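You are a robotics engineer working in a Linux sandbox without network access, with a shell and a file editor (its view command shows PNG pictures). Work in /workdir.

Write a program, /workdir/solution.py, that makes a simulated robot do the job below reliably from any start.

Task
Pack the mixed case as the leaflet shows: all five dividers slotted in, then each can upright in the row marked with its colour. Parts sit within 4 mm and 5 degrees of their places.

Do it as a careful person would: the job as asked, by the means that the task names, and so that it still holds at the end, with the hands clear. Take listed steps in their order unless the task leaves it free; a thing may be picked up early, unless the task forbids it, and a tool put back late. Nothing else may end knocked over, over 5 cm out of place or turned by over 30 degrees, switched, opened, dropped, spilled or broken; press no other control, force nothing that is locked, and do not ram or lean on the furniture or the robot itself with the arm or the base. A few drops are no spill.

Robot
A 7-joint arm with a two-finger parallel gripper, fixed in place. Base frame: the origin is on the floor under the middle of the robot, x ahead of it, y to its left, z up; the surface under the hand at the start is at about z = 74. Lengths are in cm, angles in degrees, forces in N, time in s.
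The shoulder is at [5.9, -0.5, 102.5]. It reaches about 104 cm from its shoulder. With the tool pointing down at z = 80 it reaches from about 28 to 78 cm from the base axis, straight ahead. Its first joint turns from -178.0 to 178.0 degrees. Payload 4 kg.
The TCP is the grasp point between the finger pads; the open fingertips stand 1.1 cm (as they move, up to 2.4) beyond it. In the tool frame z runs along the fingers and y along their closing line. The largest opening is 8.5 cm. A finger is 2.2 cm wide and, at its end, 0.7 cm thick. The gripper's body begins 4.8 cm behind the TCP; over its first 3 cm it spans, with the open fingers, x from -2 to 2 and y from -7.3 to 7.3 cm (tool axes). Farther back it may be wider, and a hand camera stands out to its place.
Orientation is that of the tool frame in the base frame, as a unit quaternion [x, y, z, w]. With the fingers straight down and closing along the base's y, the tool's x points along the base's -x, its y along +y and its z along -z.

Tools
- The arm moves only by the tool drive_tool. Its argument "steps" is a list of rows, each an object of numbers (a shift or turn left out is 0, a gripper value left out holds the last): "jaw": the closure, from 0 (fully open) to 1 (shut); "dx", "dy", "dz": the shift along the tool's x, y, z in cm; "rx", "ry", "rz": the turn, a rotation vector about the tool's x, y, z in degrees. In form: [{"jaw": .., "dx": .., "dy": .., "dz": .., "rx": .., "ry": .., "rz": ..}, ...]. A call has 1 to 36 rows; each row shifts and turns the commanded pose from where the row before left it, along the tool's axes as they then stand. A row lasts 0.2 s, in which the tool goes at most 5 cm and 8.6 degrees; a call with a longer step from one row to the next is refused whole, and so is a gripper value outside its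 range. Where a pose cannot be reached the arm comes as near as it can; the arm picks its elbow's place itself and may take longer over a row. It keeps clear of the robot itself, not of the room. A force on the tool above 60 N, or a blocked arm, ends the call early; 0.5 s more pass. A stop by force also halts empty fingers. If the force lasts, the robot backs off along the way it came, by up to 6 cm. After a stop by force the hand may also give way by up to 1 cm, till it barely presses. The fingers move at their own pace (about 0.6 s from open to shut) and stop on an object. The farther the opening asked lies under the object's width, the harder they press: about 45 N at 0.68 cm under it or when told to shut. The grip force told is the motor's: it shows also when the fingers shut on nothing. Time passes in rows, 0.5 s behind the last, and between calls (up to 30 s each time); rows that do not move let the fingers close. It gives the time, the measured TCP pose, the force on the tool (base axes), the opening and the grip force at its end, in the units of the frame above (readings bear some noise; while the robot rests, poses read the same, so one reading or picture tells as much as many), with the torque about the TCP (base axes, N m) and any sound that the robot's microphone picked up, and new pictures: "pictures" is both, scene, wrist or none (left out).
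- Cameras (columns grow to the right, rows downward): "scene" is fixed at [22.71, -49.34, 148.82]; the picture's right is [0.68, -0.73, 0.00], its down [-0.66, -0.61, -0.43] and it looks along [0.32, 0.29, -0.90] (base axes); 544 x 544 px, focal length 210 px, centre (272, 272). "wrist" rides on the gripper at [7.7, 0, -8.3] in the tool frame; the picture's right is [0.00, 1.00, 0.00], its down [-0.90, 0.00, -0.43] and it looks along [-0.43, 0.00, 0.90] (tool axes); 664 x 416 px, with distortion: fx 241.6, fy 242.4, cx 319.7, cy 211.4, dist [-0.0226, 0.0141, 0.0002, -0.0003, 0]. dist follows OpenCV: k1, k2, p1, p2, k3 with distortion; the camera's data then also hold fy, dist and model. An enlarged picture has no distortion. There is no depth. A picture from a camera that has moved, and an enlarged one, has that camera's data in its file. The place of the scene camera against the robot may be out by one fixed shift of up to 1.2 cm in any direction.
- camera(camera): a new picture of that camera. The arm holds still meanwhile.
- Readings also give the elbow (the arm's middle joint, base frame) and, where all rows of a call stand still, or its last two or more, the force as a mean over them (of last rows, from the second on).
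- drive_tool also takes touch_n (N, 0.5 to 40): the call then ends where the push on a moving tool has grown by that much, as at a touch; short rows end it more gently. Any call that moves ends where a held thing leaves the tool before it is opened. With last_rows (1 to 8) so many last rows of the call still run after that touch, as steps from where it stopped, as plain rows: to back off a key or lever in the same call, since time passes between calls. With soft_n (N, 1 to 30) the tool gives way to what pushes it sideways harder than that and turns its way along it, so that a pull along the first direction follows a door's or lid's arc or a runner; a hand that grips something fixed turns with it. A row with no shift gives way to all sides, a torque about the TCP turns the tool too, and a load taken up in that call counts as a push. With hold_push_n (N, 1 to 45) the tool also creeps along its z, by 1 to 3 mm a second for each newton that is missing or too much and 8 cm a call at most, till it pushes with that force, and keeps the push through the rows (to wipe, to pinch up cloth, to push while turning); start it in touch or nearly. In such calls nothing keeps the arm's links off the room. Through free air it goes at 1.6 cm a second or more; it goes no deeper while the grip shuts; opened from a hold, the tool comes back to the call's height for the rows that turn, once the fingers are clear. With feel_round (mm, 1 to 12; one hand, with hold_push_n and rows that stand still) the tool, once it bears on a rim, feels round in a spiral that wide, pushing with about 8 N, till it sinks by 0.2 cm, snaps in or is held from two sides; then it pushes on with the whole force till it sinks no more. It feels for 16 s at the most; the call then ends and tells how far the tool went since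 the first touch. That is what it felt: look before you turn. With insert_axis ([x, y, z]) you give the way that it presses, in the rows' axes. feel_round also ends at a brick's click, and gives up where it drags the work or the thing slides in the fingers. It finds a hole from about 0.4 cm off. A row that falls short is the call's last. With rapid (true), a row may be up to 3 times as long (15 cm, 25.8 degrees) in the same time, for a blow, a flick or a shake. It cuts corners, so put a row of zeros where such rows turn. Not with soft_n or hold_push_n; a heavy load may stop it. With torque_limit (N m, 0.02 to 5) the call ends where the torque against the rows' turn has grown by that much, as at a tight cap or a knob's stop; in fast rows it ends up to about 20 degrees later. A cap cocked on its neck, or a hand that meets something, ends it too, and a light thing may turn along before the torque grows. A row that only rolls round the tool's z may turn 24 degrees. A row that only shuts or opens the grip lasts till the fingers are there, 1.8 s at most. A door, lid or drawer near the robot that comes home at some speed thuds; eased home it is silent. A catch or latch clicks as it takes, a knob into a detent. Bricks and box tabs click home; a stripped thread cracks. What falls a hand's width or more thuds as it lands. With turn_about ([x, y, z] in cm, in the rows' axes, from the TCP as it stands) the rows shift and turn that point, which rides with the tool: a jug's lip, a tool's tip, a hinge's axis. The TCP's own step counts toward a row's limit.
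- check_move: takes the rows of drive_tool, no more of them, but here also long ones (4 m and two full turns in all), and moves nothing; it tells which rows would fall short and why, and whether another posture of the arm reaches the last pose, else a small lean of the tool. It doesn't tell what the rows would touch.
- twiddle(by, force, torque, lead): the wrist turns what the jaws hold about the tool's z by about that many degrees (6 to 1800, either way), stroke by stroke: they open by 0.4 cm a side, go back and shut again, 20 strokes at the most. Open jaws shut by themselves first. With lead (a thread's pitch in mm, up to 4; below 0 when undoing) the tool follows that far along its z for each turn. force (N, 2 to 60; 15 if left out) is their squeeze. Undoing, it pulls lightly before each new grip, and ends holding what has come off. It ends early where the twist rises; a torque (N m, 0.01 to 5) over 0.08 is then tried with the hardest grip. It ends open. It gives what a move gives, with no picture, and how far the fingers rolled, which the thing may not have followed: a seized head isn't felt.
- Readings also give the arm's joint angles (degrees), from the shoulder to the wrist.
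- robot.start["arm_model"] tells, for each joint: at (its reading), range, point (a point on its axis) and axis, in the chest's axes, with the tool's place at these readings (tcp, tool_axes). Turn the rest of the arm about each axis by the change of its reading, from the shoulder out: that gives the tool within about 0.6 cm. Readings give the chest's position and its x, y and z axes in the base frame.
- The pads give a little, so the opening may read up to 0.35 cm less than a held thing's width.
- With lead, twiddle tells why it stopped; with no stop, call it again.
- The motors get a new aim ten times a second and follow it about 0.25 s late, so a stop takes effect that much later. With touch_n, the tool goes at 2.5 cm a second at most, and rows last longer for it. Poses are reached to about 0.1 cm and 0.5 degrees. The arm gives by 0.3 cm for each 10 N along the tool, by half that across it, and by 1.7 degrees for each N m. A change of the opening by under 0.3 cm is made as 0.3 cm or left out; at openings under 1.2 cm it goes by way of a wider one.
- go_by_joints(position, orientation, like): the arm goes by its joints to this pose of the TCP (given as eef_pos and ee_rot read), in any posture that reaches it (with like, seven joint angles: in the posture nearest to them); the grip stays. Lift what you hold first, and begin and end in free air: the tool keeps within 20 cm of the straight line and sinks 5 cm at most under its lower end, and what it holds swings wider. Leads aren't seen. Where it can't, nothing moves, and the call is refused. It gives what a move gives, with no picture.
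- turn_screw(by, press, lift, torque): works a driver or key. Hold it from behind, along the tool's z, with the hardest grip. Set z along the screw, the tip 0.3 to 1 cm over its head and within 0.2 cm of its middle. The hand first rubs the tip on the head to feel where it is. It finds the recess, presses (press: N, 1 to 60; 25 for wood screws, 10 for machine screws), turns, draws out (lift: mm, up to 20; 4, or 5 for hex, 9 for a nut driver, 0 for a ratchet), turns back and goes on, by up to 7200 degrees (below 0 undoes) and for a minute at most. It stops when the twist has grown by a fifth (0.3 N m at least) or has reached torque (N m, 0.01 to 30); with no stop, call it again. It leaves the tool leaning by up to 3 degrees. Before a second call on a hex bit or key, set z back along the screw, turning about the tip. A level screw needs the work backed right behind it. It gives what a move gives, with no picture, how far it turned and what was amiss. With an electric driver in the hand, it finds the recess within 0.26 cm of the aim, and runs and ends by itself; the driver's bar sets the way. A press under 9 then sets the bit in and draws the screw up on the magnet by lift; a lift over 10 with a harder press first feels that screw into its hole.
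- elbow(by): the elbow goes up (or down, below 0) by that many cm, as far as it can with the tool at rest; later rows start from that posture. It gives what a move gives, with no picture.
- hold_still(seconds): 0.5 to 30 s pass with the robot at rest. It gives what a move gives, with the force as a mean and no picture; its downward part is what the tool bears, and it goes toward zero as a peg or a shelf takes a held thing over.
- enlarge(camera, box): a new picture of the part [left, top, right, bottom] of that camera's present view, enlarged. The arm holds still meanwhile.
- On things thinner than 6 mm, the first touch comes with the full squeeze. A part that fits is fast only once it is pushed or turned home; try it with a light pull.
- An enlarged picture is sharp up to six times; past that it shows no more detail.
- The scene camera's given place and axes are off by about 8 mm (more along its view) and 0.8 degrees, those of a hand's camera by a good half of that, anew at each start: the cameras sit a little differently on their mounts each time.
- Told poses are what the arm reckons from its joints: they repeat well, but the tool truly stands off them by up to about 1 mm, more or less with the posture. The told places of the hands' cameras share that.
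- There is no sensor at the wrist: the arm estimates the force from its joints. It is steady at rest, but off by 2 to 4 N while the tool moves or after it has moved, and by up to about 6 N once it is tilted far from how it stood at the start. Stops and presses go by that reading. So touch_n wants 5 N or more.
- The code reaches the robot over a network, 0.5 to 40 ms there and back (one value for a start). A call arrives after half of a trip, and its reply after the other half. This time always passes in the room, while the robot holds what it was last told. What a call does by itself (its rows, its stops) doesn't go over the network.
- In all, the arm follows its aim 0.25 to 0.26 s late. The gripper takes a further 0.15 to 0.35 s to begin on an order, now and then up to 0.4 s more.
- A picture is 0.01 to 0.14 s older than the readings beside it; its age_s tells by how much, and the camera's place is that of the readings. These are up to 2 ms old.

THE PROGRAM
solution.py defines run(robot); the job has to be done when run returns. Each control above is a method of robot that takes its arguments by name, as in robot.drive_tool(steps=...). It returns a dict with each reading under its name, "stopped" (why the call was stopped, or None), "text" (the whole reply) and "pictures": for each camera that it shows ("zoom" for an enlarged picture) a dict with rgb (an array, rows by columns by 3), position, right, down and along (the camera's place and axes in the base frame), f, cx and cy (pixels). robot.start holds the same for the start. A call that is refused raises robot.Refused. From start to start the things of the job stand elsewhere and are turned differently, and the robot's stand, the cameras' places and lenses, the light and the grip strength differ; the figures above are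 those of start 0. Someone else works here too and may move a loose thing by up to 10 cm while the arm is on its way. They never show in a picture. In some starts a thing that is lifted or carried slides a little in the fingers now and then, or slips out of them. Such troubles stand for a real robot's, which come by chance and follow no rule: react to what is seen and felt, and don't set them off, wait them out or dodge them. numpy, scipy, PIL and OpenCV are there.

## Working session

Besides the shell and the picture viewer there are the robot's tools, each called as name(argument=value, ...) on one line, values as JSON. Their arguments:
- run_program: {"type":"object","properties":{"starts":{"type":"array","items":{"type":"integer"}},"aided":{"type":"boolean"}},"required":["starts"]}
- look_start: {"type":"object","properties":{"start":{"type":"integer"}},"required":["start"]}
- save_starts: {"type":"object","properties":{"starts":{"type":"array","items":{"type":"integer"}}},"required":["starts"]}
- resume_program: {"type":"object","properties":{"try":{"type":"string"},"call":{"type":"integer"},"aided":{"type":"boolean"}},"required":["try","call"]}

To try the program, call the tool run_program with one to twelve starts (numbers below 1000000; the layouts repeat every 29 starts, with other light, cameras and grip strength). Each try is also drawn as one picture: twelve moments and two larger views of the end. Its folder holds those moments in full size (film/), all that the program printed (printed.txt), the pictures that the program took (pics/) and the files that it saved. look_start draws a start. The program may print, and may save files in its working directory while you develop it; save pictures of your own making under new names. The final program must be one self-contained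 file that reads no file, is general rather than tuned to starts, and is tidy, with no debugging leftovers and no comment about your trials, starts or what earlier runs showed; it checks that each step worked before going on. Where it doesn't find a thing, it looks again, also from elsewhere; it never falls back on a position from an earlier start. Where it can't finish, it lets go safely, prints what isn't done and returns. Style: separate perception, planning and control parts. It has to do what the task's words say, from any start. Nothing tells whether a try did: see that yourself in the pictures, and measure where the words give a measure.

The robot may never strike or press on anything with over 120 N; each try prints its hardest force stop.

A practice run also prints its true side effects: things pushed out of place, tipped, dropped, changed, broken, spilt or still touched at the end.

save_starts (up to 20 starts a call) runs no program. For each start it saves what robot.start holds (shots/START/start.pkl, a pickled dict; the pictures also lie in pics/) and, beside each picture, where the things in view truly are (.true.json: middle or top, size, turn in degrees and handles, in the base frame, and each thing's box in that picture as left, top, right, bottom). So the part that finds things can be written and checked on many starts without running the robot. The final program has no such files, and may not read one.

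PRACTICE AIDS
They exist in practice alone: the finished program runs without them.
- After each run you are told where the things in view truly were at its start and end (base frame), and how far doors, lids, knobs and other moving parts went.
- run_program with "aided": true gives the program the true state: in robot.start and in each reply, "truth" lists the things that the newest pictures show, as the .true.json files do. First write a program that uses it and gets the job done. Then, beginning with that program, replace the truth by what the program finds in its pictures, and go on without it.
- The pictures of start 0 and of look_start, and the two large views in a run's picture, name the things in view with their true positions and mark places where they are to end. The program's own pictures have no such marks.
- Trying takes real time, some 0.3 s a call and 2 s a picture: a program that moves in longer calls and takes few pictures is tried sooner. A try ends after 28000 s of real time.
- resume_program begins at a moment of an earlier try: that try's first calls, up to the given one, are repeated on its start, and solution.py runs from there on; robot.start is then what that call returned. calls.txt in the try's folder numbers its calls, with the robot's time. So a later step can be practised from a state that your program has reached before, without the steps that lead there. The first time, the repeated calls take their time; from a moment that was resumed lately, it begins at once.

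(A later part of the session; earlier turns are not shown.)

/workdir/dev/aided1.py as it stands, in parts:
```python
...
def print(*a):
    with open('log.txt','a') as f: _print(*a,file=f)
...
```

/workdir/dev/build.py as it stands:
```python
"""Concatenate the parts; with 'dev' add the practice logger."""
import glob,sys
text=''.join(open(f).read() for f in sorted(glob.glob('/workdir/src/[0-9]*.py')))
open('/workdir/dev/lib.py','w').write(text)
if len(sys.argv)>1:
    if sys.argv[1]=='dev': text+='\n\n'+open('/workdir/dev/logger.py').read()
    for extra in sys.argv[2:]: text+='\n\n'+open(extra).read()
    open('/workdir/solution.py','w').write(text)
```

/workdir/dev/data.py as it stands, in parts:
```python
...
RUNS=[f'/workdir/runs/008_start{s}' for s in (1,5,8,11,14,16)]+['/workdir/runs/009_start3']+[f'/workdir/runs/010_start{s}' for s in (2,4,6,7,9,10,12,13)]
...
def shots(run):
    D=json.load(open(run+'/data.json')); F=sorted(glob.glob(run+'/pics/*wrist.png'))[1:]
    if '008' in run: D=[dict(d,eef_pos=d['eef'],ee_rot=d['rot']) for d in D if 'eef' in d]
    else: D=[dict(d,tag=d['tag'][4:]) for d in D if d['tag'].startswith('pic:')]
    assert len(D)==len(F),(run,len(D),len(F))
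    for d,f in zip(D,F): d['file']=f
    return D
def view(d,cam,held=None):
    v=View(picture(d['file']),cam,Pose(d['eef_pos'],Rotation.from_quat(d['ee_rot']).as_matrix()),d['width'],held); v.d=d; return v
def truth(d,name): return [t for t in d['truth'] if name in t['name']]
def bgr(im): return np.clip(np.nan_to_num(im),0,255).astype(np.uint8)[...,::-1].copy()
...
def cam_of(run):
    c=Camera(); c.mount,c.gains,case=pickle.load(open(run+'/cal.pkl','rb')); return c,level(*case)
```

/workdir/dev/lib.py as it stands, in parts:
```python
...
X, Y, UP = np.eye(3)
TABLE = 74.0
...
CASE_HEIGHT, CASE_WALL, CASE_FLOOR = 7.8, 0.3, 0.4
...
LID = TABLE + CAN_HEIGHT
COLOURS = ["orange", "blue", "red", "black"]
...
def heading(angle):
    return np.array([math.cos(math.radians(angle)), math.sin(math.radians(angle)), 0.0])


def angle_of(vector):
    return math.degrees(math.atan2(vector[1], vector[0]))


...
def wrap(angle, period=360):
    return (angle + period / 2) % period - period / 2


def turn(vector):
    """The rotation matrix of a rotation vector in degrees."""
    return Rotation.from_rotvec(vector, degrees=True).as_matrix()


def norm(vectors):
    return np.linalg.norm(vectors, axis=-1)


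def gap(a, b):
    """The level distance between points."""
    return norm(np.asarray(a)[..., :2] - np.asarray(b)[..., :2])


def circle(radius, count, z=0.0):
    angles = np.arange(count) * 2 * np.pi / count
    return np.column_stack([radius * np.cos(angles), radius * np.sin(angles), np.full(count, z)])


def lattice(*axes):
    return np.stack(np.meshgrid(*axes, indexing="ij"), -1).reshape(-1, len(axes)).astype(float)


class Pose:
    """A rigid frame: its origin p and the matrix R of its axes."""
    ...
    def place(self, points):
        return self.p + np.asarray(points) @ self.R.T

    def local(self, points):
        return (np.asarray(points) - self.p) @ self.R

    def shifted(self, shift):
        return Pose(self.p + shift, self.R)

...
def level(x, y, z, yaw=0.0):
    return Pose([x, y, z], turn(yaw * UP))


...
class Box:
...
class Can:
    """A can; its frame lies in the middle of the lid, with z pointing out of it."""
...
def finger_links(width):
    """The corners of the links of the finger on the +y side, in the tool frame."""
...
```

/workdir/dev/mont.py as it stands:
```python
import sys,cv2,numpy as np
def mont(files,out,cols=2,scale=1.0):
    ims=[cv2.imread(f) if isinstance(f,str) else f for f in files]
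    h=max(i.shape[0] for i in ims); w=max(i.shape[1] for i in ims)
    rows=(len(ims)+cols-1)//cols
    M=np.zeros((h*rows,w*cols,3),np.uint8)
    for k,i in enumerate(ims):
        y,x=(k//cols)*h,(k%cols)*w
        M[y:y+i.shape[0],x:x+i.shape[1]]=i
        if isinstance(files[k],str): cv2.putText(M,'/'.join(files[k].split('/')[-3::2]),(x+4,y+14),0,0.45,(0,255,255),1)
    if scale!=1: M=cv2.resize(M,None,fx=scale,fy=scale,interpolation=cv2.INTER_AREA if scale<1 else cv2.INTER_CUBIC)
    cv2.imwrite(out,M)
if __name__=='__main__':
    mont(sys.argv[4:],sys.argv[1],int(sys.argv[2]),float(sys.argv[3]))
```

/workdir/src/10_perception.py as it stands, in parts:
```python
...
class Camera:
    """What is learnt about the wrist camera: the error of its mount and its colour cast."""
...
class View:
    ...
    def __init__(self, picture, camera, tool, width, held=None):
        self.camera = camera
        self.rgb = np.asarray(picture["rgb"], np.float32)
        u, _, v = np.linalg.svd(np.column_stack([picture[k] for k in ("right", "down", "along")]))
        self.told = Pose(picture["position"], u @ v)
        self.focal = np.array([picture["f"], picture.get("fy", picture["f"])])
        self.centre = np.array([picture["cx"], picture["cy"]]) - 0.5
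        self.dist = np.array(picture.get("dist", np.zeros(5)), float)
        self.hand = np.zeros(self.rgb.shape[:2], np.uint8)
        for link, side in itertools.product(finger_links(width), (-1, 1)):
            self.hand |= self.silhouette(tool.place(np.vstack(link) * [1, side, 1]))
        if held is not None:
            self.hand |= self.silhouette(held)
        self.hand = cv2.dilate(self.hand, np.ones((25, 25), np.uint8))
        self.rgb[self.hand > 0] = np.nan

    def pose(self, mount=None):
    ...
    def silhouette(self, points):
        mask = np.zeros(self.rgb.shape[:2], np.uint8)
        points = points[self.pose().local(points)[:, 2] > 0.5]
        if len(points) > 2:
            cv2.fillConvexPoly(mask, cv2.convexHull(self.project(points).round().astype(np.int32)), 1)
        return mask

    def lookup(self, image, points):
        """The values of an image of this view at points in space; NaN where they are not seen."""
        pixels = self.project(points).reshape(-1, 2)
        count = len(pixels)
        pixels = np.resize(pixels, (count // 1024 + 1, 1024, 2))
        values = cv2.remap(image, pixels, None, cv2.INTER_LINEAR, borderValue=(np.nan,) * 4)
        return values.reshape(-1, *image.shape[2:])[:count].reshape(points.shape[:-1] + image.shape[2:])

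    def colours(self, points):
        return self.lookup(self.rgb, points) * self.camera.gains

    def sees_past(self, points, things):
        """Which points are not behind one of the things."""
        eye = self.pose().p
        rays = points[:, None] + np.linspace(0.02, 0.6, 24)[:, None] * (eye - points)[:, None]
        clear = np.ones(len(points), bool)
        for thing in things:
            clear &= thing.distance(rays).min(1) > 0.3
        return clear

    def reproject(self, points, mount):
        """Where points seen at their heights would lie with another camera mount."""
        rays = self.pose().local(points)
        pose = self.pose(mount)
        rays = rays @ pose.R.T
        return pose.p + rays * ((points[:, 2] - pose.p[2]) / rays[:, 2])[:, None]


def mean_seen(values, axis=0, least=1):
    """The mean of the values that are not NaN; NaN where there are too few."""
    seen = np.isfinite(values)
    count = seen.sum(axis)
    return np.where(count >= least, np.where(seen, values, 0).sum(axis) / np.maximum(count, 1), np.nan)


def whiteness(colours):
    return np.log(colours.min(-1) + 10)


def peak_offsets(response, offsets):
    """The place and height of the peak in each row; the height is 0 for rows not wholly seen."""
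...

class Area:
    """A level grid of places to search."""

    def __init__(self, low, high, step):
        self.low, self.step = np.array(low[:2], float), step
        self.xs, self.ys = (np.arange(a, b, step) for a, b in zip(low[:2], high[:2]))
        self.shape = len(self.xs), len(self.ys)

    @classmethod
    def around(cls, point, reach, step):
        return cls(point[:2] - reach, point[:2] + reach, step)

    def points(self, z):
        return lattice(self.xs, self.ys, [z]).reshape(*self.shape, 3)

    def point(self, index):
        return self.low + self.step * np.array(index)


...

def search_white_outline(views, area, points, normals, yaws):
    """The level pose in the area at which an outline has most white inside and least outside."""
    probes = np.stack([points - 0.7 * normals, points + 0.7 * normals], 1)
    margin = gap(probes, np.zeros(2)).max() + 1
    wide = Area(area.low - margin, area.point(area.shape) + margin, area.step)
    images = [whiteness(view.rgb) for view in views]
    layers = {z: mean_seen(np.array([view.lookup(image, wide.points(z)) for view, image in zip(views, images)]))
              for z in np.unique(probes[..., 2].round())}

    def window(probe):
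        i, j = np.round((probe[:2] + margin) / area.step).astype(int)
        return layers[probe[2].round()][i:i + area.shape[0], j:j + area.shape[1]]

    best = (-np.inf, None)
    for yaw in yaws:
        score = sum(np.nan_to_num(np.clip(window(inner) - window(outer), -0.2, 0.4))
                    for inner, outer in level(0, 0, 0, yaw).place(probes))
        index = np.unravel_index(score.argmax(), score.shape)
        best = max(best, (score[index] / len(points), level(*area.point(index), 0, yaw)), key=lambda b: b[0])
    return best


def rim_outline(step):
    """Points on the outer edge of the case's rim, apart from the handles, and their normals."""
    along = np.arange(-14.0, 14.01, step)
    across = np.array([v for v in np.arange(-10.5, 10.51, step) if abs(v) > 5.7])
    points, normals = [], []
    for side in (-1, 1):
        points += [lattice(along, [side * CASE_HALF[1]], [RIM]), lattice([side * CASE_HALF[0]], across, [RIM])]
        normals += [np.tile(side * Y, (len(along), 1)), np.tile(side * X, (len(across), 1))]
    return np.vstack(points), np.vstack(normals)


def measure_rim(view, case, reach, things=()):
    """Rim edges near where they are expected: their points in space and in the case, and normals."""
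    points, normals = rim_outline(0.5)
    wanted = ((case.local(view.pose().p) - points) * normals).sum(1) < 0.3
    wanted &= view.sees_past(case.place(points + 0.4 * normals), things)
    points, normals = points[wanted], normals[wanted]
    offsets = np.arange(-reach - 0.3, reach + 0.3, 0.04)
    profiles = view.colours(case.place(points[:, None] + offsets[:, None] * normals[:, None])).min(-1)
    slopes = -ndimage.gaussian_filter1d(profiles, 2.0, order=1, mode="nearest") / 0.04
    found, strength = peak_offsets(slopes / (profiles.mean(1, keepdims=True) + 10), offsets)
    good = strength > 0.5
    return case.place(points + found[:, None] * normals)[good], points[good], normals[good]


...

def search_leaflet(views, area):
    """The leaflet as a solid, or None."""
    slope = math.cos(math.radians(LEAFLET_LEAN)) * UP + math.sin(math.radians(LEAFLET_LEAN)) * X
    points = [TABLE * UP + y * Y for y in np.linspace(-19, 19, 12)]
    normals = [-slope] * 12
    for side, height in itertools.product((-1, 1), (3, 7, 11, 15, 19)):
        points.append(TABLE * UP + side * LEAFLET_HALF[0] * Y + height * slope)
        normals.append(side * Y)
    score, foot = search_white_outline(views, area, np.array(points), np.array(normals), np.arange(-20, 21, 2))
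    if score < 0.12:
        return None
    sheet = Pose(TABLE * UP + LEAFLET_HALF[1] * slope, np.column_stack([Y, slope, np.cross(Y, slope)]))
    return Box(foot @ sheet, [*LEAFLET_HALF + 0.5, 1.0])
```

```bash
cd /workdir/dev; python3 - <<'E'
import re
p='/workdir/src/10_perception.py'; s=open(p).read()
s=s.replace('''def whiteness(colours):
    return np.log(colours.min(-1) + 10)
''','''def whiteness(colours):
    """High for white things, low for the bluish table and for brown or coloured things."""
    return np.minimum(colours[..., 0], 1.6 * colours[..., 2]) + 10
''')
a=s.index('def search_white_outline'); b=s.index('def rim_outline')
s=s[:a]+'''def search_white_outline(views, area, points, normals, yaws):
    """The best few level poses of an outline with white inside it, as pairs of score and pose."""
    probes = np.stack([points - 0.2 * normals, points + 0.8 * normals], 1)
    margin = gap(probes, np.zeros(2)).max() + 1
    wide = Area(area.low - margin, area.point(area.shape) + margin, area.step)
    images = [np.log(whiteness(cv2.GaussianBlur(view.rgb, (3, 3), 0.8))) for view in views]
    layers = {z: mean_seen(np.array([view.lookup(image, wide.points(z)) for view, image in zip(views, images)]))
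              for z in np.unique(probes[..., 2].round(1))}

    def window(probe):
        i, j = np.round((probe[:2] + margin) / area.step).astype(int)
        return layers[probe[2].round(1)][i:i + area.shape[0], j:j + area.shape[1]]

    scores = np.array([sum(np.nan_to_num(np.clip(window(inner) - window(outer), -0.2, 0.4))
                           for inner, outer in probes @ turn(yaw * UP).T) for yaw in yaws]) / len(points)
    return [(scores[k, i, j], level(*area.point((i, j)), 0, yaws[k])) for k, i, j in peaks(scores, 7)[:5]]


'''+s[b:]
s=s.replace('''class Area:''','''def peaks(scores, spacing, least=0.0):
    """The indices of the local maxima above a least score, best first."""
    found = np.argwhere((scores == ndimage.maximum_filter(scores, spacing)) & (scores > least))
    return found[np.argsort(-scores[tuple(found.T)])]


class Area:''')
a=s.index('def measure_rim'); b=s.index('def search_leaflet')
s=s[:a]+'''def measure_rim(view, case, reach, things):
    """Rim edges near where they are expected: as seen, in the case's frame, their normals, their share."""
    points, normals = rim_outline(0.5)
    wanted = ((case.local(view.pose().p) - points) * normals).sum(1) < 0.3
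    wanted &= view.sees_past(case.place(points + 0.4 * normals), things)
    points, normals = points[wanted], normals[wanted]
    offsets = np.arange(-reach - 0.3, reach + 0.3, 0.04)
    profiles = whiteness(view.colours(case.place(points[:, None] + offsets[:, None] * normals[:, None])))
    slopes = -ndimage.gaussian_filter1d(profiles, 2.0, order=1, mode="nearest") / 0.04
    found, strength = peak_offsets(slopes / profiles.mean(1, keepdims=True), offsets)
    good = strength > 0.5
    seen = case.place(points + found[:, None] * normals)
    return seen[good], points[good], normals[good], np.isfinite(profiles).all(1).sum()


def fit_rim(views, case, things=(), calibrate=False):
    """Refine the case's pose on the rim's edges, and if asked the camera's mount with it.

    Gives the pose, the share of the visible rim that bears it out, and the number
    of edge points that do so on the short and on the long walls.
    """
    camera = views[0].camera
    for reach in (1.5, 0.8, 0.4, 0.3) if calibrate else (0.9, 0.3):
        edges = [measure_rim(view, case, reach, things) for view in views]
        model, normals = (np.vstack([edge[k] for edge in edges]) for k in (1, 2))
        start = np.r_[case.p[:2], case.yaw, camera.mount if calibrate else []]

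        def misfit(x):
            seen = [view.reproject(edge[0], x[3:]) if calibrate else edge[0] for view, edge in zip(views, edges)]
            errors = ((level(x[0], x[1], 0, x[2]).local(np.vstack(seen)) - model) * normals).sum(1)
            return np.r_[errors, 0.05 * (x[:3] - start[:3]), 0.05 * x[3:]]

        fit = optimize.least_squares(misfit, start, loss="cauchy", f_scale=reach / 5)
        case = level(fit.x[0], fit.x[1], 0, fit.x[2])
        if calibrate:
            camera.mount = fit.x[3:]
    close = np.abs(fit.fun[:len(model)]) < 0.12
    return case, close.sum() / max(1, sum(edge[3] for edge in edges)), np.abs(normals[close, :2]).sum(0)


def find_case(views, area, things=(), calibrate=False):
    """Search the area for the case and give its pose, or None."""
    camera = views[0].camera
    mount, best = camera.mount, (0.5, None, camera.mount)
    for _, guess in search_white_outline(views, area, *rim_outline(1.75), np.arange(0, 180, 2.0)):
        camera.mount = mount
        pose, share, counts = fit_rim(views, guess, things, calibrate)
        if share > best[0] and counts.min() >= 12:
            best = share, pose, camera.mount
    camera.mount = best[2]
    return best[1]


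def balance_white(views, case):
    """Take the floor of the empty case as neutral."""
    floor = case.place(lattice(np.arange(-8, 9, 2), np.arange(-6, 7, 2), [TABLE + CASE_FLOOR]))
    white = np.nanmedian([view.lookup(view.rgb, floor) for view in views], (0, 1))
    views[0].camera.gains = (white.mean() / white).astype(np.float32)


'''+s[b:]
s=s.replace('''    score, foot = search_white_outline(views, area, np.array(points), np.array(normals), np.arange(-20, 21, 2))
    if score < 0.12:
        return None
''','''    found = search_white_outline(views, area, np.array(points), np.array(normals), np.arange(-20, 21, 2))
    if not found or found[0][0] < 0.12:
        return None
''').replace('Box(foot @ sheet','Box(found[0][1] @ sheet')
open(p,'w').write(s)
E
cat > t_cal.py <<'E'
from data import *
for run in RUNS:
    D=shots(run); cam=Camera()
    S=[view(d,cam) for d in D if d['tag']=='survey']; C=[view(d,cam) for d in D if d['tag']=='case']
    T=truth(C[0].d,'case')[0]; A=Area((22,-45),(78,45),0.5)
    sh=[]
    for sc,g in search_white_outline(S,A,*rim_outline(1.75),np.arange(0,180,2.)):
        cam.mount=np.zeros(6); sh.append(fit_rim(S,g,(),True)[1])
    cam.mount=np.zeros(6)
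    t0=time.time(); c=find_case(S,A,(),True); m0=cam.mount; t1=time.time()
    c2,share,counts=fit_rim(S+C,c,(),True); balance_white(C,c2)
    L=search_leaflet(S+C,Area((55,-40),(95,40),0.5))
    print(run[-11:],np.array(sh),c.p[:2]-T['centre'][:2],'|',c2.p[:2]-T['centre'][:2],'%.2f'%wrap(c2.yaw-T['yaw'],180),cam.mount,'%.2f'%share,counts,'%.1f'%(t1-t0),L and L.pose.p[:2], L and round(L.pose.yaw))
    pickle.dump((cam.mount,cam.gains,(*c2.p,c2.yaw)),open(run+'/cal.pkl','wb'))
E
python3 t_cal.py
cat > t2.py <<'E'
from data import *
ims=[]; rng=np.random.default_rng(0)
for run in RUNS[:14]:
    D=shots(run); cam,case=cam_of(run); row=[]
    for d in [d for d in D if d['tag']=='survey']+[d for d in D if d['tag'] in('can','survey2')][:3]:
        v=view(d,cam)
        for t in truth(d,' can'):
            if t['tilt']>2: continue
            c=v.colours(Area.around(np.array(t['centre']),4.5,0.1).points(t['foot_top_z'][1]))[:90,:90]
            if np.isfinite(c).all(): row.append(bgr(c))
    ims+=[row[i] for i in rng.choice(len(row),18,replace=False)]
mont(ims,'/tmp/m.png',18)
E
rm -f /tmp/m.png; python3 t2.py
```

```text
/008_start1 [1.   0.55 0.53 0.58 0.48] [-0.4  -1.57] | [-0.    0.07] -0.33 [-0.53  0.23 -0.01 -0.25  0.12 -0.16] 0.98 [342. 882.] 0.8 [81.42 -3.5 ] 90
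/008_start5 [0.94 0.59 0.52 0.5  0.47] [ 0.23 -0.76] | [-0.11  0.05] 0.16 [-0.5   0.19 -0.79  0.08  0.34  0.02] 0.96 [322. 831.] 0.8 [86.38 -4.72] 96
/008_start8 [0.98 0.99 0.73 0.7  0.59] [-0.07  0.93] | [-0.02 -0.08] 0.17 [-0.12 -0.1   1.15  0.24 -0.02 -0.  ] 1.00 [ 263. 1043.] 0.9 [85.42 -4.74] 92
008_start11 [1.   1.   0.65 0.58 0.5 ] [ 0.44 -0.22] | [ 0.14 -0.08] 0.36 [ 0.27  0.14  0.29 -0.18 -0.01  0.08] 0.98 [314. 840.] 0.8 [83.42  0.26] 92
008_start14 [0.94 0.69 0.73 0.64 0.63] [-0.27 -0.06] | [ 0.11 -0.03] -0.17 [ 0.19 -0.25  0.29  0.24 -0.31  0.04] 0.89 [225. 923.] 0.9 [ 75.41 -20.52] 86
008_start16 [0.82 0.21 0.57 0.   0.35] [0.04 0.38] | [0.01 0.1 ] -0.16 [-0.24  0.33  0.72  0.17 -0.43 -0.07] 0.92 [299. 910.] 1.1 [ 78.41 -10.48] 94
/009_start3 [1.   0.59 0.5  0.52 0.42] [0.   0.63] | [ 0.01 -0.03] 0.05 [-0.56  0.32  0.43 -0.42  0.11  0.  ] 1.00 [330. 734.] 1.0 [ 76.88 -12.28] 84
/010_start2 [1.   0.74 0.75 0.68 0.62] [-0.31 -0.01] | [-0.18  0.09] 0.10 [-0.39  0.11 -0.13 -0.12 -0.21  0.36] 1.00 [253. 936.] 0.9 [ 86.38 -14.22] 96
/010_start4 [0.98 0.8  0.75 0.61 0.68] [-0.13 -1.68] | [ 0.01 -0.12] 0.17 [-0.02 -0.39  1.04  0.41 -0.3   0.38] 0.96 [197. 854.] 0.9 [79.92  8.26] 92
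/010_start6 [0.95 0.81 0.74 0.7  0.69] [-0.17 -0.47] | [-0.06 -0.07] -0.15 [-0.44  0.1   0.41  0.34  0.18 -0.23] 0.98 [204. 892.] 0.8 [82.92  7.5 ] 90
/010_start7 [0.78 0.57 0.5  0.55 0.45] [-0.21  0.07] | [-0.06 -0.02] -0.46 [-0.17  0.29 -0.15  0.39  0.06 -0.1 ] 0.88 [193. 765.] 0.9 [80.42 -5.26] 88
/010_start9 [0.99 0.82 0.61 0.68 0.41] [-0.04  0.89] | [-0.03  0.05] -0.20 [ 0.02 -0.23  1.47 -0.35 -0.14 -0.1 ] 0.99 [206. 911.] 0.9 [ 87.42 -14.  ] 90
010_start10 [0.99 0.72 0.76 0.62 0.67] [-0.19  0.18] | [0.04 0.11] 0.27 [ 0.1  -0.13 -0.06  0.03  0.13 -0.26] 0.99 [196. 868.] 0.8 [76.85 -2.97] 98
010_start12 [0.96 0.74 0.66 0.72 0.63] [-0.25  1.39] | [0.04 0.03] -0.04 [ 0.06  0.08  0.74  0.15 -0.13  0.17] 0.96 [211. 895.] 0.8 [84.91  4.52] 94
010_start13 [0.96 0.96 0.58 0.61 0.53] [-0.58 -1.01] | [0.03 0.01] 0.04 [-0.52 -0.07 -0.41  0.14 -0.38 -0.38] 0.90 [262. 758.] 0.8 [ 84.92 -12.  ] 90
```

View /tmp/m.png

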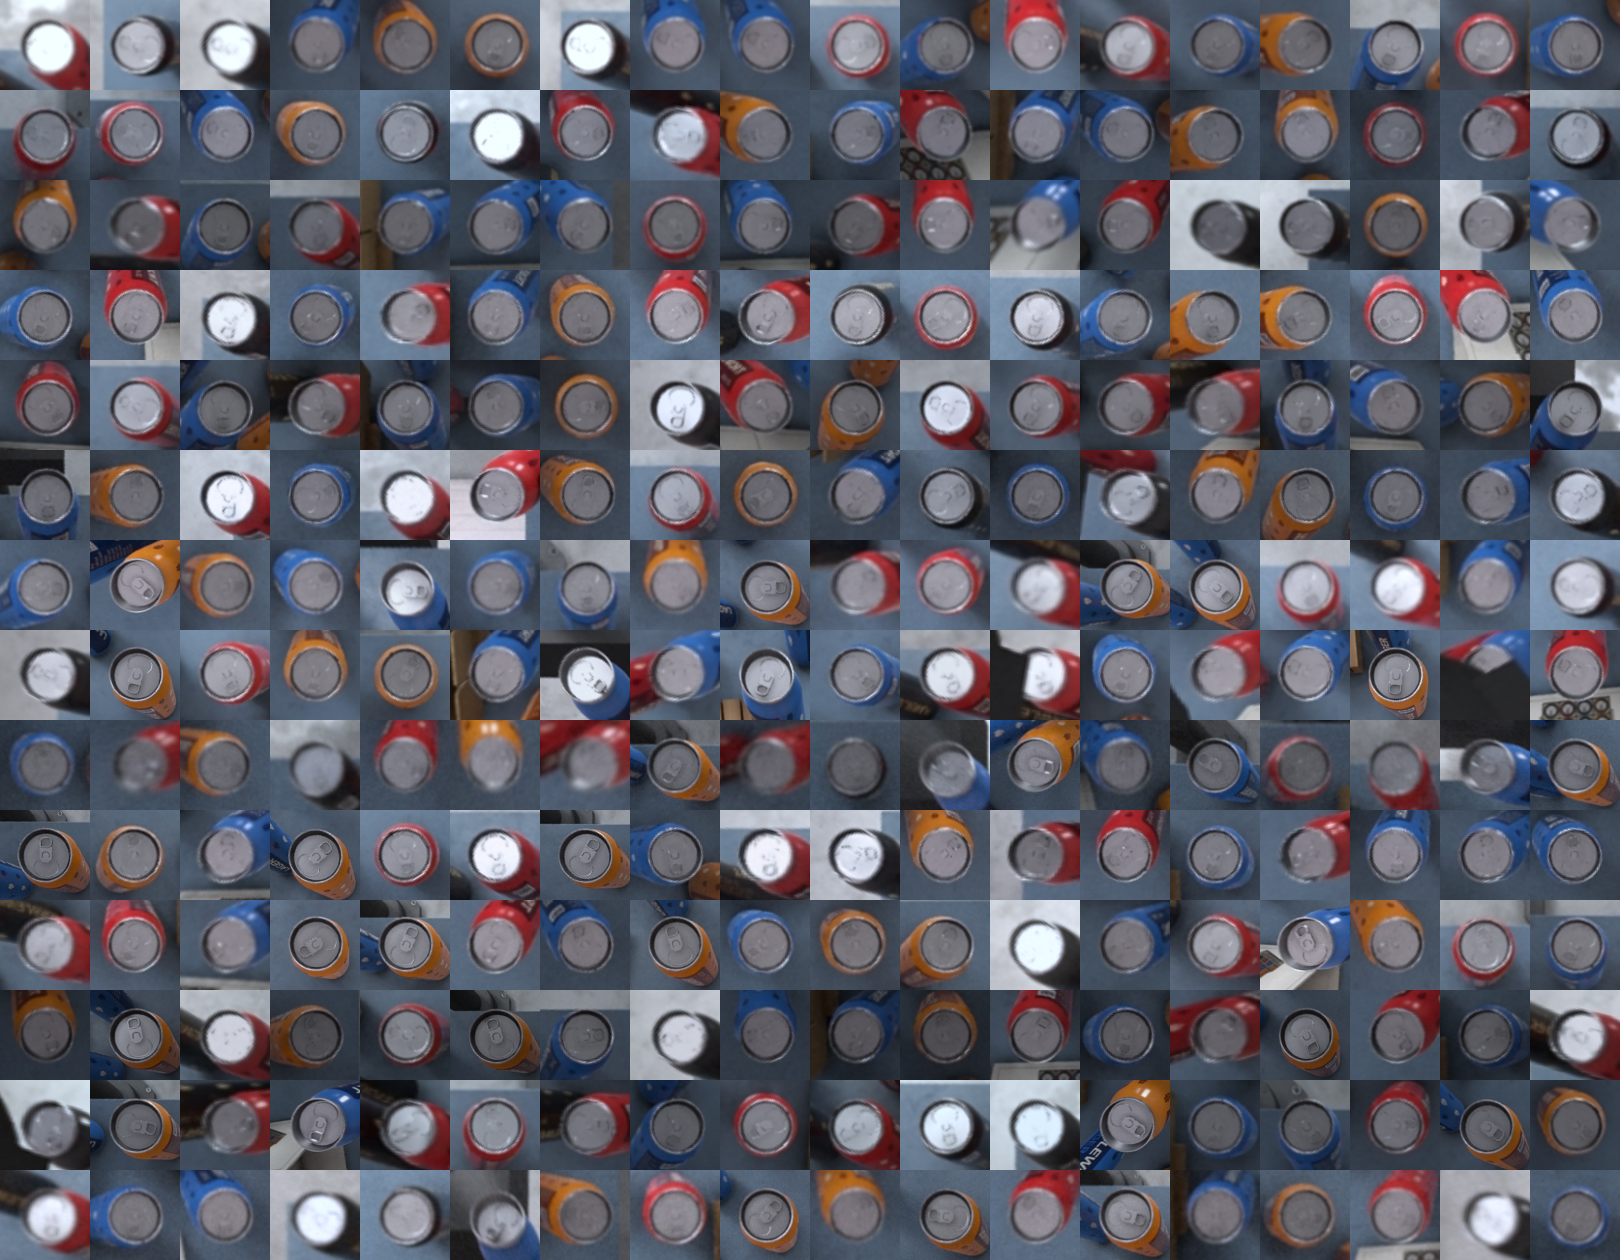

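```bash
cd /workdir/dev; cat > t3.py <<'E'
from data import *
from collections import defaultdict
S=defaultdict(list)
for run in RUNS:
    D=shots(run); cam,case=cam_of(run)
    for d in [d for d in D if d['tag'] in('survey','case','rack','long divider','short divider')][:14]:
        v=view(d,cam); eye=v.pose().p
        cans=[Can(t['name'],level(*t['centre'][:2],t['foot_top_z'][1])) for t in truth(d,' can')]
        for c in cans:
            a=angle_of(eye-c.pose.p); o=[k for k in cans if k is not c]
            P=np.array([c.pose.p+3.15*heading(a+k)-0.9*UP for k in range(-60,61,15)]); S[c.colour+' sh'].append(v.colours(P[v.sees_past(P,o)]))
            if gap(eye,c.pose.p)>10:
                P=np.array([c.pose.p+3.3*heading(a+k)-z*UP for k in range(-45,46,15) for z in (2.5,4,5.5,7)]); S[c.colour+' body'].append(v.colours(P[v.sees_past(P,o)]))
            S['lid'].append(v.colours(c.pose.p+circle(1.5,8,-0.4)))
        for t in truth(d,'divider'):
            f=level(*t['centre'],t['yaw']); P=f.place(lattice(np.linspace(-9,9,10),[0],[1.5,2.5]))
            if abs(f.local(eye)[1])>8 and t['tilt']<2: S['card'].append(v.colours(P[v.sees_past(P,cans)]))
        P=case.place(lattice(np.linspace(-10,10,5),np.linspace(-7,7,4),[74.4]))
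        if gap(eye,case.p)<10 and d['tag']=='case': S['case'].append(v.colours(P))
        P=lattice(np.arange(33,62,3),np.arange(-45,45,3),[74]); th=cans+[Box(case.shifted(78*UP),[17,13,4.5])]+[Box(level(*t['centre'],t['yaw']),[15,3,4.5]) for t in truth(d,'divider')]
        S['table'].append(v.colours(P[v.sees_past(P,th)]))
for k in sorted(S):
    c=np.vstack(S[k]); c=c[np.isfinite(c).all(1)]; h=cv2.cvtColor(c[None].astype('f4'),cv2.COLOR_RGB2HSV)[0]; h[:,0]=(h[:,0]+60)%360-60
    q=[3,15,50,85,97]; print('%-18s'%k,len(c),'H',np.percentile(h[:,0],q).round(),'S',np.percentile(h[:,1],q),'V',np.percentile(h[:,2],q).round())
ims=[]
for run in RUNS[7:10]:
    D=shots(run); cam,case=cam_of(run)
    for tag in ('survey','div_hover','can_hover'):
        d=[d for d in D if d['tag']==tag][0]; v=view(d,cam); im=cv2.imread(d['file']); im[v.hand>0]=im[v.hand>0]//2+np.uint8([0,100,0]); ims.append(im)
mont(ims,'/tmp/m.png',3,0.7)
E
rm -f /tmp/m.png; python3 t3.py
```

```text
card               10729 H [26. 29. 31. 33. 34.] S [0.3  0.39 0.44 0.52 0.59] V [ 37.  49.  70.  97. 122.]
case               1739 H [-40.   9.  43. 214. 280.] S [0.   0.01 0.01 0.05 0.07] V [ 80.  95. 118. 165. 188.]
lager can body     7194 H [215. 215. 217. 223. 236.] S [0.09 0.38 0.66 0.75 0.79] V [ 43.  62.  97. 138. 165.]
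lager can sh       2277 H [215. 216. 217. 219. 221.] S [0.42 0.59 0.66 0.73 0.77] V [ 82.  99. 131. 168. 198.]
lid                5043 H [212. 224. 242. 265. 277.] S [0.05 0.06 0.07 0.09 0.13] V [ 72. 100. 131. 184. 259.]
pale ale can body  4488 H [-5. 12. 23. 28. 30.] S [0.12 0.38 0.69 0.83 0.9 ] V [ 53.  70. 101. 139. 166.]
pale ale can sh    1402 H [19. 24. 26. 29. 31.] S [0.28 0.62 0.73 0.82 0.86] V [ 86. 115. 142. 180. 211.]
red ale can body   7718 H [-26.  -9.  -3.   1. 217.] S [0.07 0.3  0.66 0.78 0.83] V [ 40.  61.  96. 131. 163.]
red ale can sh     2252 H [-9. -4. -3. -1.  0.] S [0.16 0.54 0.67 0.75 0.79] V [ 75. 102. 128. 173. 212.]
stout can body     1891 H [-42.  -4.  38. 243. 280.] S [0.03 0.07 0.19 0.34 0.47] V [ 17.  25.  43.  71. 106.]
stout can sh       636 H [-54. -34. 227. 279. 295.] S [0.03 0.05 0.08 0.15 0.27] V [ 25.  30.  43.  66. 148.]
table              7898 H [209. 211. 214. 216. 221.] S [0.21 0.26 0.29 0.32 0.34] V [ 43.  63.  84. 117. 151.]
```

View /tmp/m.png

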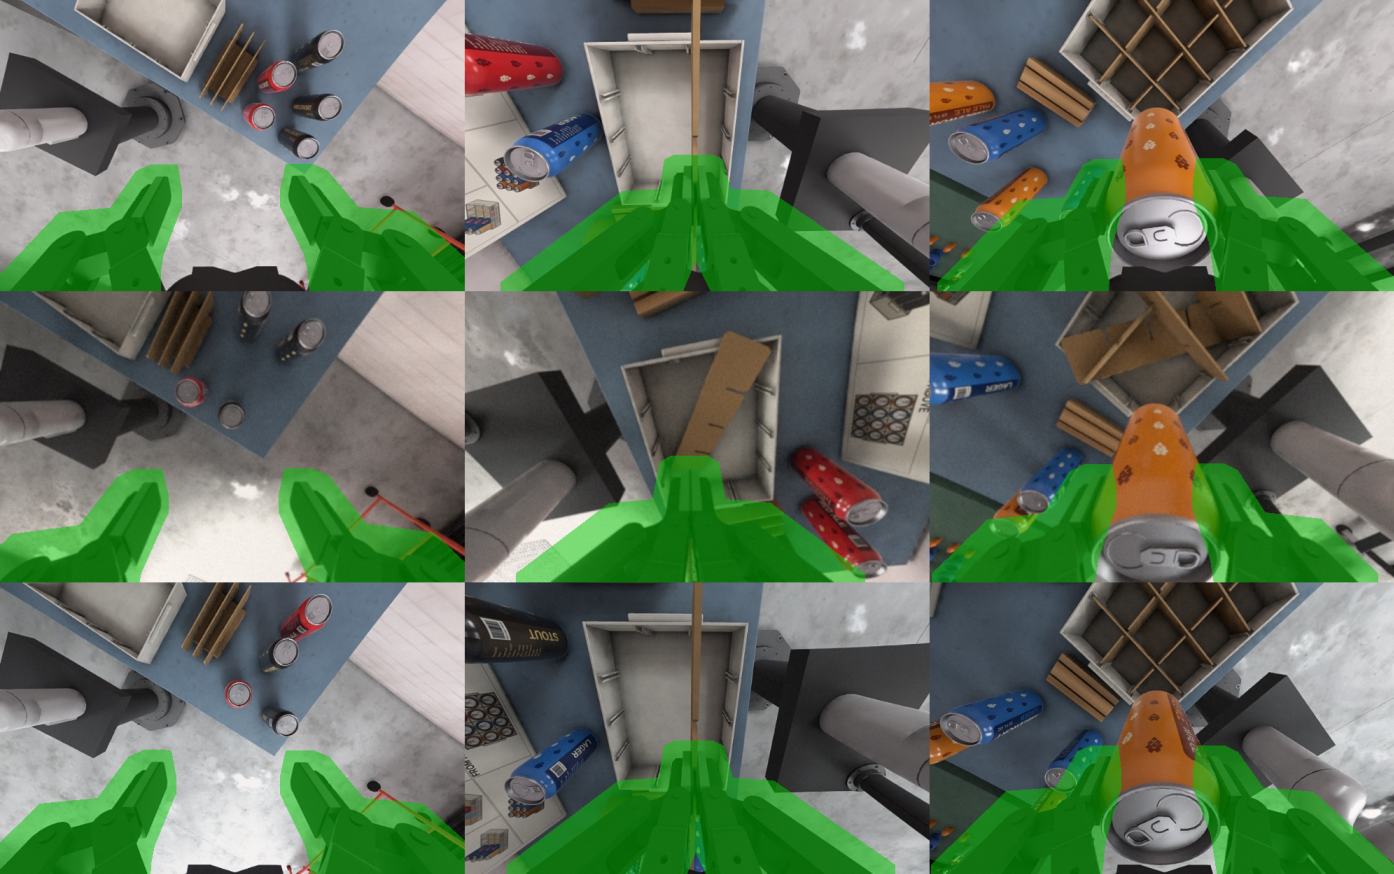

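```bash
cd /workdir/dev; python3 - <<'E'
p='/workdir/src/10_perception.py'; s=open(p).read()
s=s.replace('''        self.hand = np.zeros(self.rgb.shape[:2], np.uint8)
        for link, side in itertools.product(finger_links(width), (-1, 1)):
            self.hand |= self.silhouette(tool.place(np.vstack(link) * [1, side, 1]))
        if held is not None:
            self.hand |= self.silhouette(held)
        self.hand = cv2.dilate(self.hand, np.ones((25, 25), np.uint8))
        self.rgb[self.hand > 0] = np.nan
''','''        self.layers = {}
        hidden = self.silhouette(tool.place(lattice([-2.5, 2.5], [-3, 3], [-4.8, -7])))
        for link, side in itertools.product(finger_links(width), (-1, 1)):
            hidden |= self.silhouette(tool.place(np.vstack(link) * [1, side, 1]))
        if held is not None:
            hidden |= self.silhouette(held)
        self.rgb[cv2.dilate(hidden, np.ones((21, 21), np.uint8)) > 0] = np.nan
''')
s=s.replace('''    def sees_past(''','''    def shows(self, material, points):
        """How much the picture looks like a material at the points, from 0 to 1."""
        if not self.layers:
            self.layers = materials(cv2.GaussianBlur(self.rgb, (3, 3), 0.7) * self.camera.gains)
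        return self.lookup(self.layers[material], points)

    def sees_past(''')
s=s.replace('''def whiteness(''','''def ramp(values, low, high):
    return np.clip((values - low) / (high - low), 0, 1)


def materials(rgb):
    """For each material of the job, how much every pixel of a white-balanced picture looks like it."""
    hue, saturation, value = cv2.split(cv2.cvtColor(np.nan_to_num(rgb), cv2.COLOR_RGB2HSV))

    def tint(middle, spread):
        return ramp(np.abs(wrap(hue - middle)), spread + 6, spread)

    table = tint(214, 10) * ramp(saturation, 0.14, 0.2) * ramp(saturation, 0.48, 0.4)
    light = value / (np.median(value[table > 0.8]) if (table > 0.8).sum() > 2000 else 90)
    layers = {"orange": tint(22, 11) * ramp(saturation, 0.55, 0.66),
              "blue": tint(219, 11) * ramp(saturation, 0.42, 0.54),
              "red": tint(-6, 11) * ramp(saturation, 0.4, 0.54),
              "black": ramp(light, 0.85, 0.6) * ramp(saturation, 0.5, 0.35) * (1 - 0.8 * table),
              "metal": ramp(saturation, 0.22, 0.13) * ramp(light, 0.45, 0.7),
              "card": tint(31, 7) * ramp(saturation, 0.2, 0.3) * ramp(saturation, 0.68, 0.58),
              "table": table}
    return {name: (layer + 0 * rgb[..., 0]).astype(np.float32) for name, layer in layers.items()}


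def whiteness(''')
s+='''

# ---- Standing cans -----------------------------------------------------------

def lid_evidence(view, area, z):
    """How much each place of a level area looks like the middle of a lid: a grey disc within rings."""
    points = area.points(z)
    colours = np.log(view.colours(points) + 10)
    seen = np.isfinite(colours[..., 0]).astype(np.float32)
    du, dv = (np.nan_to_num(ndimage.gaussian_filter(colours, (0.7, 0.7, 0), order=order)) / area.step
              for order in ((1, 0, 0), (0, 1, 0)))
    energy = (du ** 2 + dv ** 2).sum(-1) + 0.15
    reach = round(3.0 / area.step)
    u, v = area.step * np.mgrid[-reach:reach + 1, -reach:reach + 1]
    radius, double = np.hypot(u, v), 2 * np.arctan2(v, u)
    ring, disc = (radius > 2.1) & (radius < 2.95), radius < 1.9

    def gather(image, weights, shape):
        return cv2.filter2D(image, -1, (weights * shape / shape.sum()).astype(np.float32),
                            borderType=cv2.BORDER_CONSTANT)

    roundness = (gather((du ** 2 - dv ** 2).sum(-1) / energy, np.cos(double), ring)
                 + gather(2 * (du * dv).sum(-1) / energy, np.sin(double), ring))
    grey = gather(np.nan_to_num(view.shows("metal", points)), 1, disc)
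    return np.where(gather(seen, 1, ring) > 0.9, roundness * grey, np.nan)


def centre_lid(view, point):
    """The middle of the lid near a point, from the bright ring of its rim, and that ring's contrast."""
    spokes = circle(1, 48)
    for reach, step in ((0.6, 0.1), (0.1, 0.025)):
        shifts = np.arange(-reach, reach + step / 2, step)
        centres = point + lattice(shifts, shifts, [0])
        inner, rim, outer = (np.log(view.colours(centres[:, None] + radius * spokes).min(-1) + 10)
                             for radius in (2.37, 2.62, 2.87))
        contrast = np.nan_to_num(np.clip(rim - inner, -0.3, 0.3) + np.clip(rim - outer, -0.3, 0.3)).mean(1)
        point = centres[contrast.argmax()]
    return point, contrast.max()


def paint_of(views, lid):
    """The colour of the can under a lid, and the share of its shoulder that shows this colour."""
    shares = []
    for view in views:
        facing = angle_of(view.pose().p - lid)
        shoulder = np.array([lid + radius * heading(facing + side) - drop * UP
                             for radius, drop in ((3.1, 0.8), (3.25, 1.3)) for side in range(-60, 61, 15)])
        shares.append([mean_seen(view.shows(colour, shoulder), least=6) for colour in COLOURS])
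    shares = np.nan_to_num(mean_seen(np.array(shares)))
    return COLOURS[shares.argmax()], shares.max()


def find_standing_cans(views, area, z=LID):
    """The cans in an area whose lids are at a height."""
    evidence = np.array([lid_evidence(view, area, z) for view in views])
    eyes = np.array([view.pose().p for view in views])
    weights = np.isfinite(evidence) * np.array([norm(area.points(z) - eye) ** -4 for eye in eyes])
    score = (np.nan_to_num(evidence) * weights).sum(0) / np.maximum(weights.sum(0), 1e-20)
    cans = []
    for i, j in peaks(score, round(8 / area.step), 0.25):
        best = weights[:, i, j].argmax()
        lid, contrast = centre_lid(views[best], np.r_[area.point((i, j)), z])
        colour, share = paint_of([view for view, w in zip(views, weights[:, i, j]) if w > 0], lid)
        can = Can(colour, Pose(lid))
        can.debug = (score[i, j], contrast, share, (weights[:, i, j] > 0).sum(), area.point((i, j)))
        cans.append(can)
    return cans
'''
open(p,'w').write(s)
E
cat > t_lid.py <<'E'
from data import *
NAME={'pale ale can':'orange','lager can':'blue','red ale can':'red','stout can':'black'}
for run in RUNS:
    D=shots(run); cam,case=cam_of(run)
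    S=[view(d,cam) for d in D if d['tag'] in('survey','case')]
    T={}
    for d in D[:20]:
        for t in truth(d,' can'):
            if not any(gap(k,t['centre'])<3 for k in T): T[tuple(t['centre'])]=NAME[t['name']]
    t0=time.time(); C=find_standing_cans(S,Area((18,-88),(98,72),0.2)); dt=time.time()-t0
    good=[];bad=[];err=[];e0=[]
    for c in C:
        k=min(T,key=lambda k:gap(k,c.pose.p))
        if gap(k,c.pose.p)<1.5:
            good.append(c.debug[:3]); err.append(gap(k,c.pose.p)); e0.append(gap(k,c.debug[4]))
            if T[k]!=c.colour: print('  COLOUR',k,T[k],c.colour,c.debug)
        else: bad.append((c.colour,*c.pose.p[:2].round(),*np.round(c.debug[:4],2)))
    print(run[-11:],len(T),len(good),'min',np.min(good,0),'err %.2f %.2f (%.2f) %.1fs'%(np.mean(err),np.max(err),np.mean(e0),dt),'missed',[k for k in T if not any(gap(k,c.pose.p)<1.5 for c in C)])
    for b in bad: print('      extra',*b)
E
python3 t_lid.py
```

```text
  COLOUR (34.2, 40.8, 81.8) orange black (np.float64(0.7979722023010255), np.float32(0.36992303), np.float64(0.04358345932430691), np.int64(1), array([34.4, 41. ]))
/008_start1 10 10 min [0.57 0.23 0.04] err 0.15 0.31 (0.38) 1.8s missed []
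      extra black 45.0 -47.0 0.66 0.37 0.83 3.0
      extra black 61.0 -52.0 0.43 0.31 0.83 2.0
/008_start5 10 10 min [0.62 0.38 0.54] err 0.18 0.27 (0.24) 1.5s missed []
      extra black 56.0 -41.0 0.74 0.41 0.91 1.0
      extra black 51.0 -57.0 0.68 0.39 0.65 1.0
/008_start8 10 10 min [0.58 0.25 0.43] err 0.12 0.23 (0.25) 1.6s missed []
      extra black 76.0 -48.0 0.61 0.27 0.78 1.0
      extra black 57.0 -54.0 0.59 0.42 0.64 2.0
      extra black 94.0 10.0 0.33 0.07 0.07 1.0
008_start11 10 10 min [0.65 0.36 0.56] err 0.15 0.21 (0.30) 1.6s missed []
      extra black 75.0 -44.0 0.74 0.39 0.97 1.0
      extra black 49.0 -56.0 0.74 0.43 0.94 1.0
      extra black 91.0 15.0 0.4 0.11 0.11 1.0
      extra black 94.0 3.0 0.28 0.1 0.12 1.0
008_start14 10 10 min [0.42 0.09 0.78] err 0.16 0.50 (0.40) 1.7s missed []
      extra black 50.0 -72.0 0.69 0.31 0.94 1.0
      extra black 59.0 -41.0 0.59 0.43 0.89 5.0
      extra black 91.0 -10.0 0.42 0.14 0.01 1.0
      extra orange 90.0 -16.0 0.36 0.13 0.0 1.0
      extra black 83.0 -5.0 0.29 0.11 0.09 1.0
      extra orange 91.0 -1.0 0.29 0.09 0.0 1.0
      extra black 35.0 -73.0 0.25 0.06 0.02 1.0
008_start16 10 10 min [0.38 0.12 0.18] err 0.11 0.23 (0.30) 1.6s missed []
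      extra black 54.0 -60.0 0.72 0.48 0.83 1.0
      extra black 58.0 -48.0 0.56 0.26 0.74 1.0
      extra orange 92.0 4.0 0.43 0.15 0.0 1.0
      extra black 93.0 -2.0 0.35 0.13 0.03 1.0
      extra black 70.0 -16.0 0.32 0.09 0.0 1.0
      extra black 94.0 -9.0 0.27 0.1 0.01 1.0
      extra black 68.0 -23.0 0.27 0.11 0.11 1.0
      extra black 83.0 6.0 0.26 0.12 0.06 1.0
      extra black 70.0 -27.0 0.26 0.04 0.12 1.0
/009_start3 10 10 min [0.64 0.17 0.65] err 0.10 0.18 (0.33) 1.4s missed []
      extra black 54.0 -60.0 0.72 0.33 0.95 1.0
      extra black 56.0 -44.0 0.62 0.44 0.89 2.0
      extra orange 94.0 1.0 0.42 0.12 0.0 1.0
      extra black 93.0 -5.0 0.35 0.12 0.0 1.0
      extra black 66.0 -28.0 0.31 0.03 0.21 1.0
      extra black 23.0 -31.0 0.25 0.04 0.0 1.0
/010_start2 10 10 min [0.67 0.32 0.19] err 0.18 0.25 (0.29) 1.3s missed []
      extra black 49.0 -61.0 0.77 0.41 0.88 1.0
      extra black 59.0 -52.0 0.63 0.47 0.93 2.0
      extra black 93.0 3.0 0.37 0.09 0.16 1.0
/010_start4 10 10 min [0.32 0.16 0.75] err 0.14 0.20 (0.43) 1.3s missed []
      extra black 57.0 -48.0 0.51 0.35 0.68 2.0
      extra black 56.0 -35.0 0.51 0.28 0.81 3.0
      extra black 87.0 25.0 0.32 0.09 0.03 1.0
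      extra orange 96.0 23.0 0.29 0.14 0.0 1.0
      extra black 80.0 27.0 0.26 0.06 0.01 1.0
      extra orange 96.0 31.0 0.25 0.07 0.0 1.0
/010_start6 10 10 min [0.48 0.25 0.54] err 0.11 0.18 (0.28) 1.3s missed []
      extra black 62.0 -16.0 0.68 0.53 0.85 5.0
      extra black 50.0 -47.0 0.67 0.5 0.96 2.0
      extra black 91.0 24.0 0.37 0.1 0.16 1.0
      extra black 94.0 9.0 0.27 0.06 0.01 1.0
      extra black 73.0 -4.0 0.26 0.13 0.25 1.0
/010_start7 10 10 min [0.66 0.14 0.53] err 0.12 0.33 (0.21) 1.3s missed []
      extra black 43.0 -51.0 0.75 0.41 0.9 2.0
      extra black 51.0 -61.0 0.73 0.3 0.96 1.0
      extra black 89.0 10.0 0.4 0.11 0.1 1.0
      extra black 69.0 -22.0 0.33 0.05 0.03 1.0
      extra black 91.0 -3.0 0.26 0.08 0.02 1.0
      extra black 71.0 14.0 0.26 0.08 0.03 1.0
/010_start9 10 10 min [0.57 0.21 0.74] err 0.08 0.15 (0.22) 1.3s missed []
      extra black 47.0 -57.0 0.75 0.38 0.87 1.0
      extra black 58.0 -50.0 0.61 0.45 0.86 3.0
      extra black 95.0 1.0 0.26 0.11 0.32 1.0
010_start10 10 10 min [0.6  0.21 0.75] err 0.13 0.21 (0.28) 1.3s missed []
      extra black 39.0 -47.0 0.75 0.42 0.82 2.0
      extra black 58.0 -38.0 0.64 0.39 0.88 3.0
      extra black 89.0 9.0 0.45 0.11 0.01 1.0
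      extra orange 88.0 16.0 0.34 0.08 0.0 1.0
      extra black 69.0 -21.0 0.31 0.07 0.2 1.0
      extra black 81.0 12.0 0.3 0.07 0.0 1.0
      extra black 90.0 5.0 0.26 0.13 0.0 2.0
      extra black 69.0 -5.0 0.26 0.06 0.02 2.0
      extra black 86.0 0.0 0.26 0.07 0.02 1.0
010_start12 10 10 min [0.63 0.2  0.38] err 0.08 0.13 (0.31) 1.3s missed []
      extra black 52.0 -56.0 0.72 0.34 0.95 1.0
      extra black 61.0 -40.0 0.63 0.33 0.94 3.0
      extra black 92.0 21.0 0.4 0.08 0.11 1.0
      extra black 75.0 -4.0 0.28 0.1 0.17 1.0
      extra blue 83.0 22.0 0.26 0.05 0.05 1.0
010_start13 10 10 min [0.63 0.16 0.21] err 0.07 0.13 (0.39) 1.3s missed []
      extra black 56.0 -58.0 0.7 0.32 0.91 1.0
      extra black 55.0 -47.0 0.58 0.38 0.92 2.0
      extra black 74.0 -16.0 0.35 0.09 0.04 1.0
      extra orange 96.0 -11.0 0.26 0.05 0.0 1.0
```

```bash
cd /workdir/dev; cat > t4.py <<'E'
from data import *
ims=[]
for run in (RUNS[7],RUNS[10],RUNS[11],RUNS[14]):
    D=shots(run); cam,case=cam_of(run)
    for d in [d for d in D if d['tag']=='rack']:
        v=view(d,cam); t=min(truth(d,'divider'),key=lambda t:gap(t['centre'],d['eef_pos'])); f=level(*t['centre'][:2],0,t['yaw'])
        ims.append(bgr(v.colours(f.place(Area((-18,-9),(18,9),0.1).points(81.8)))*1.3))
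mont(ims,'/tmp/m.png',10)
E
rm -f /tmp/m.png; python3 t4.py
```

```text
(no output)
```

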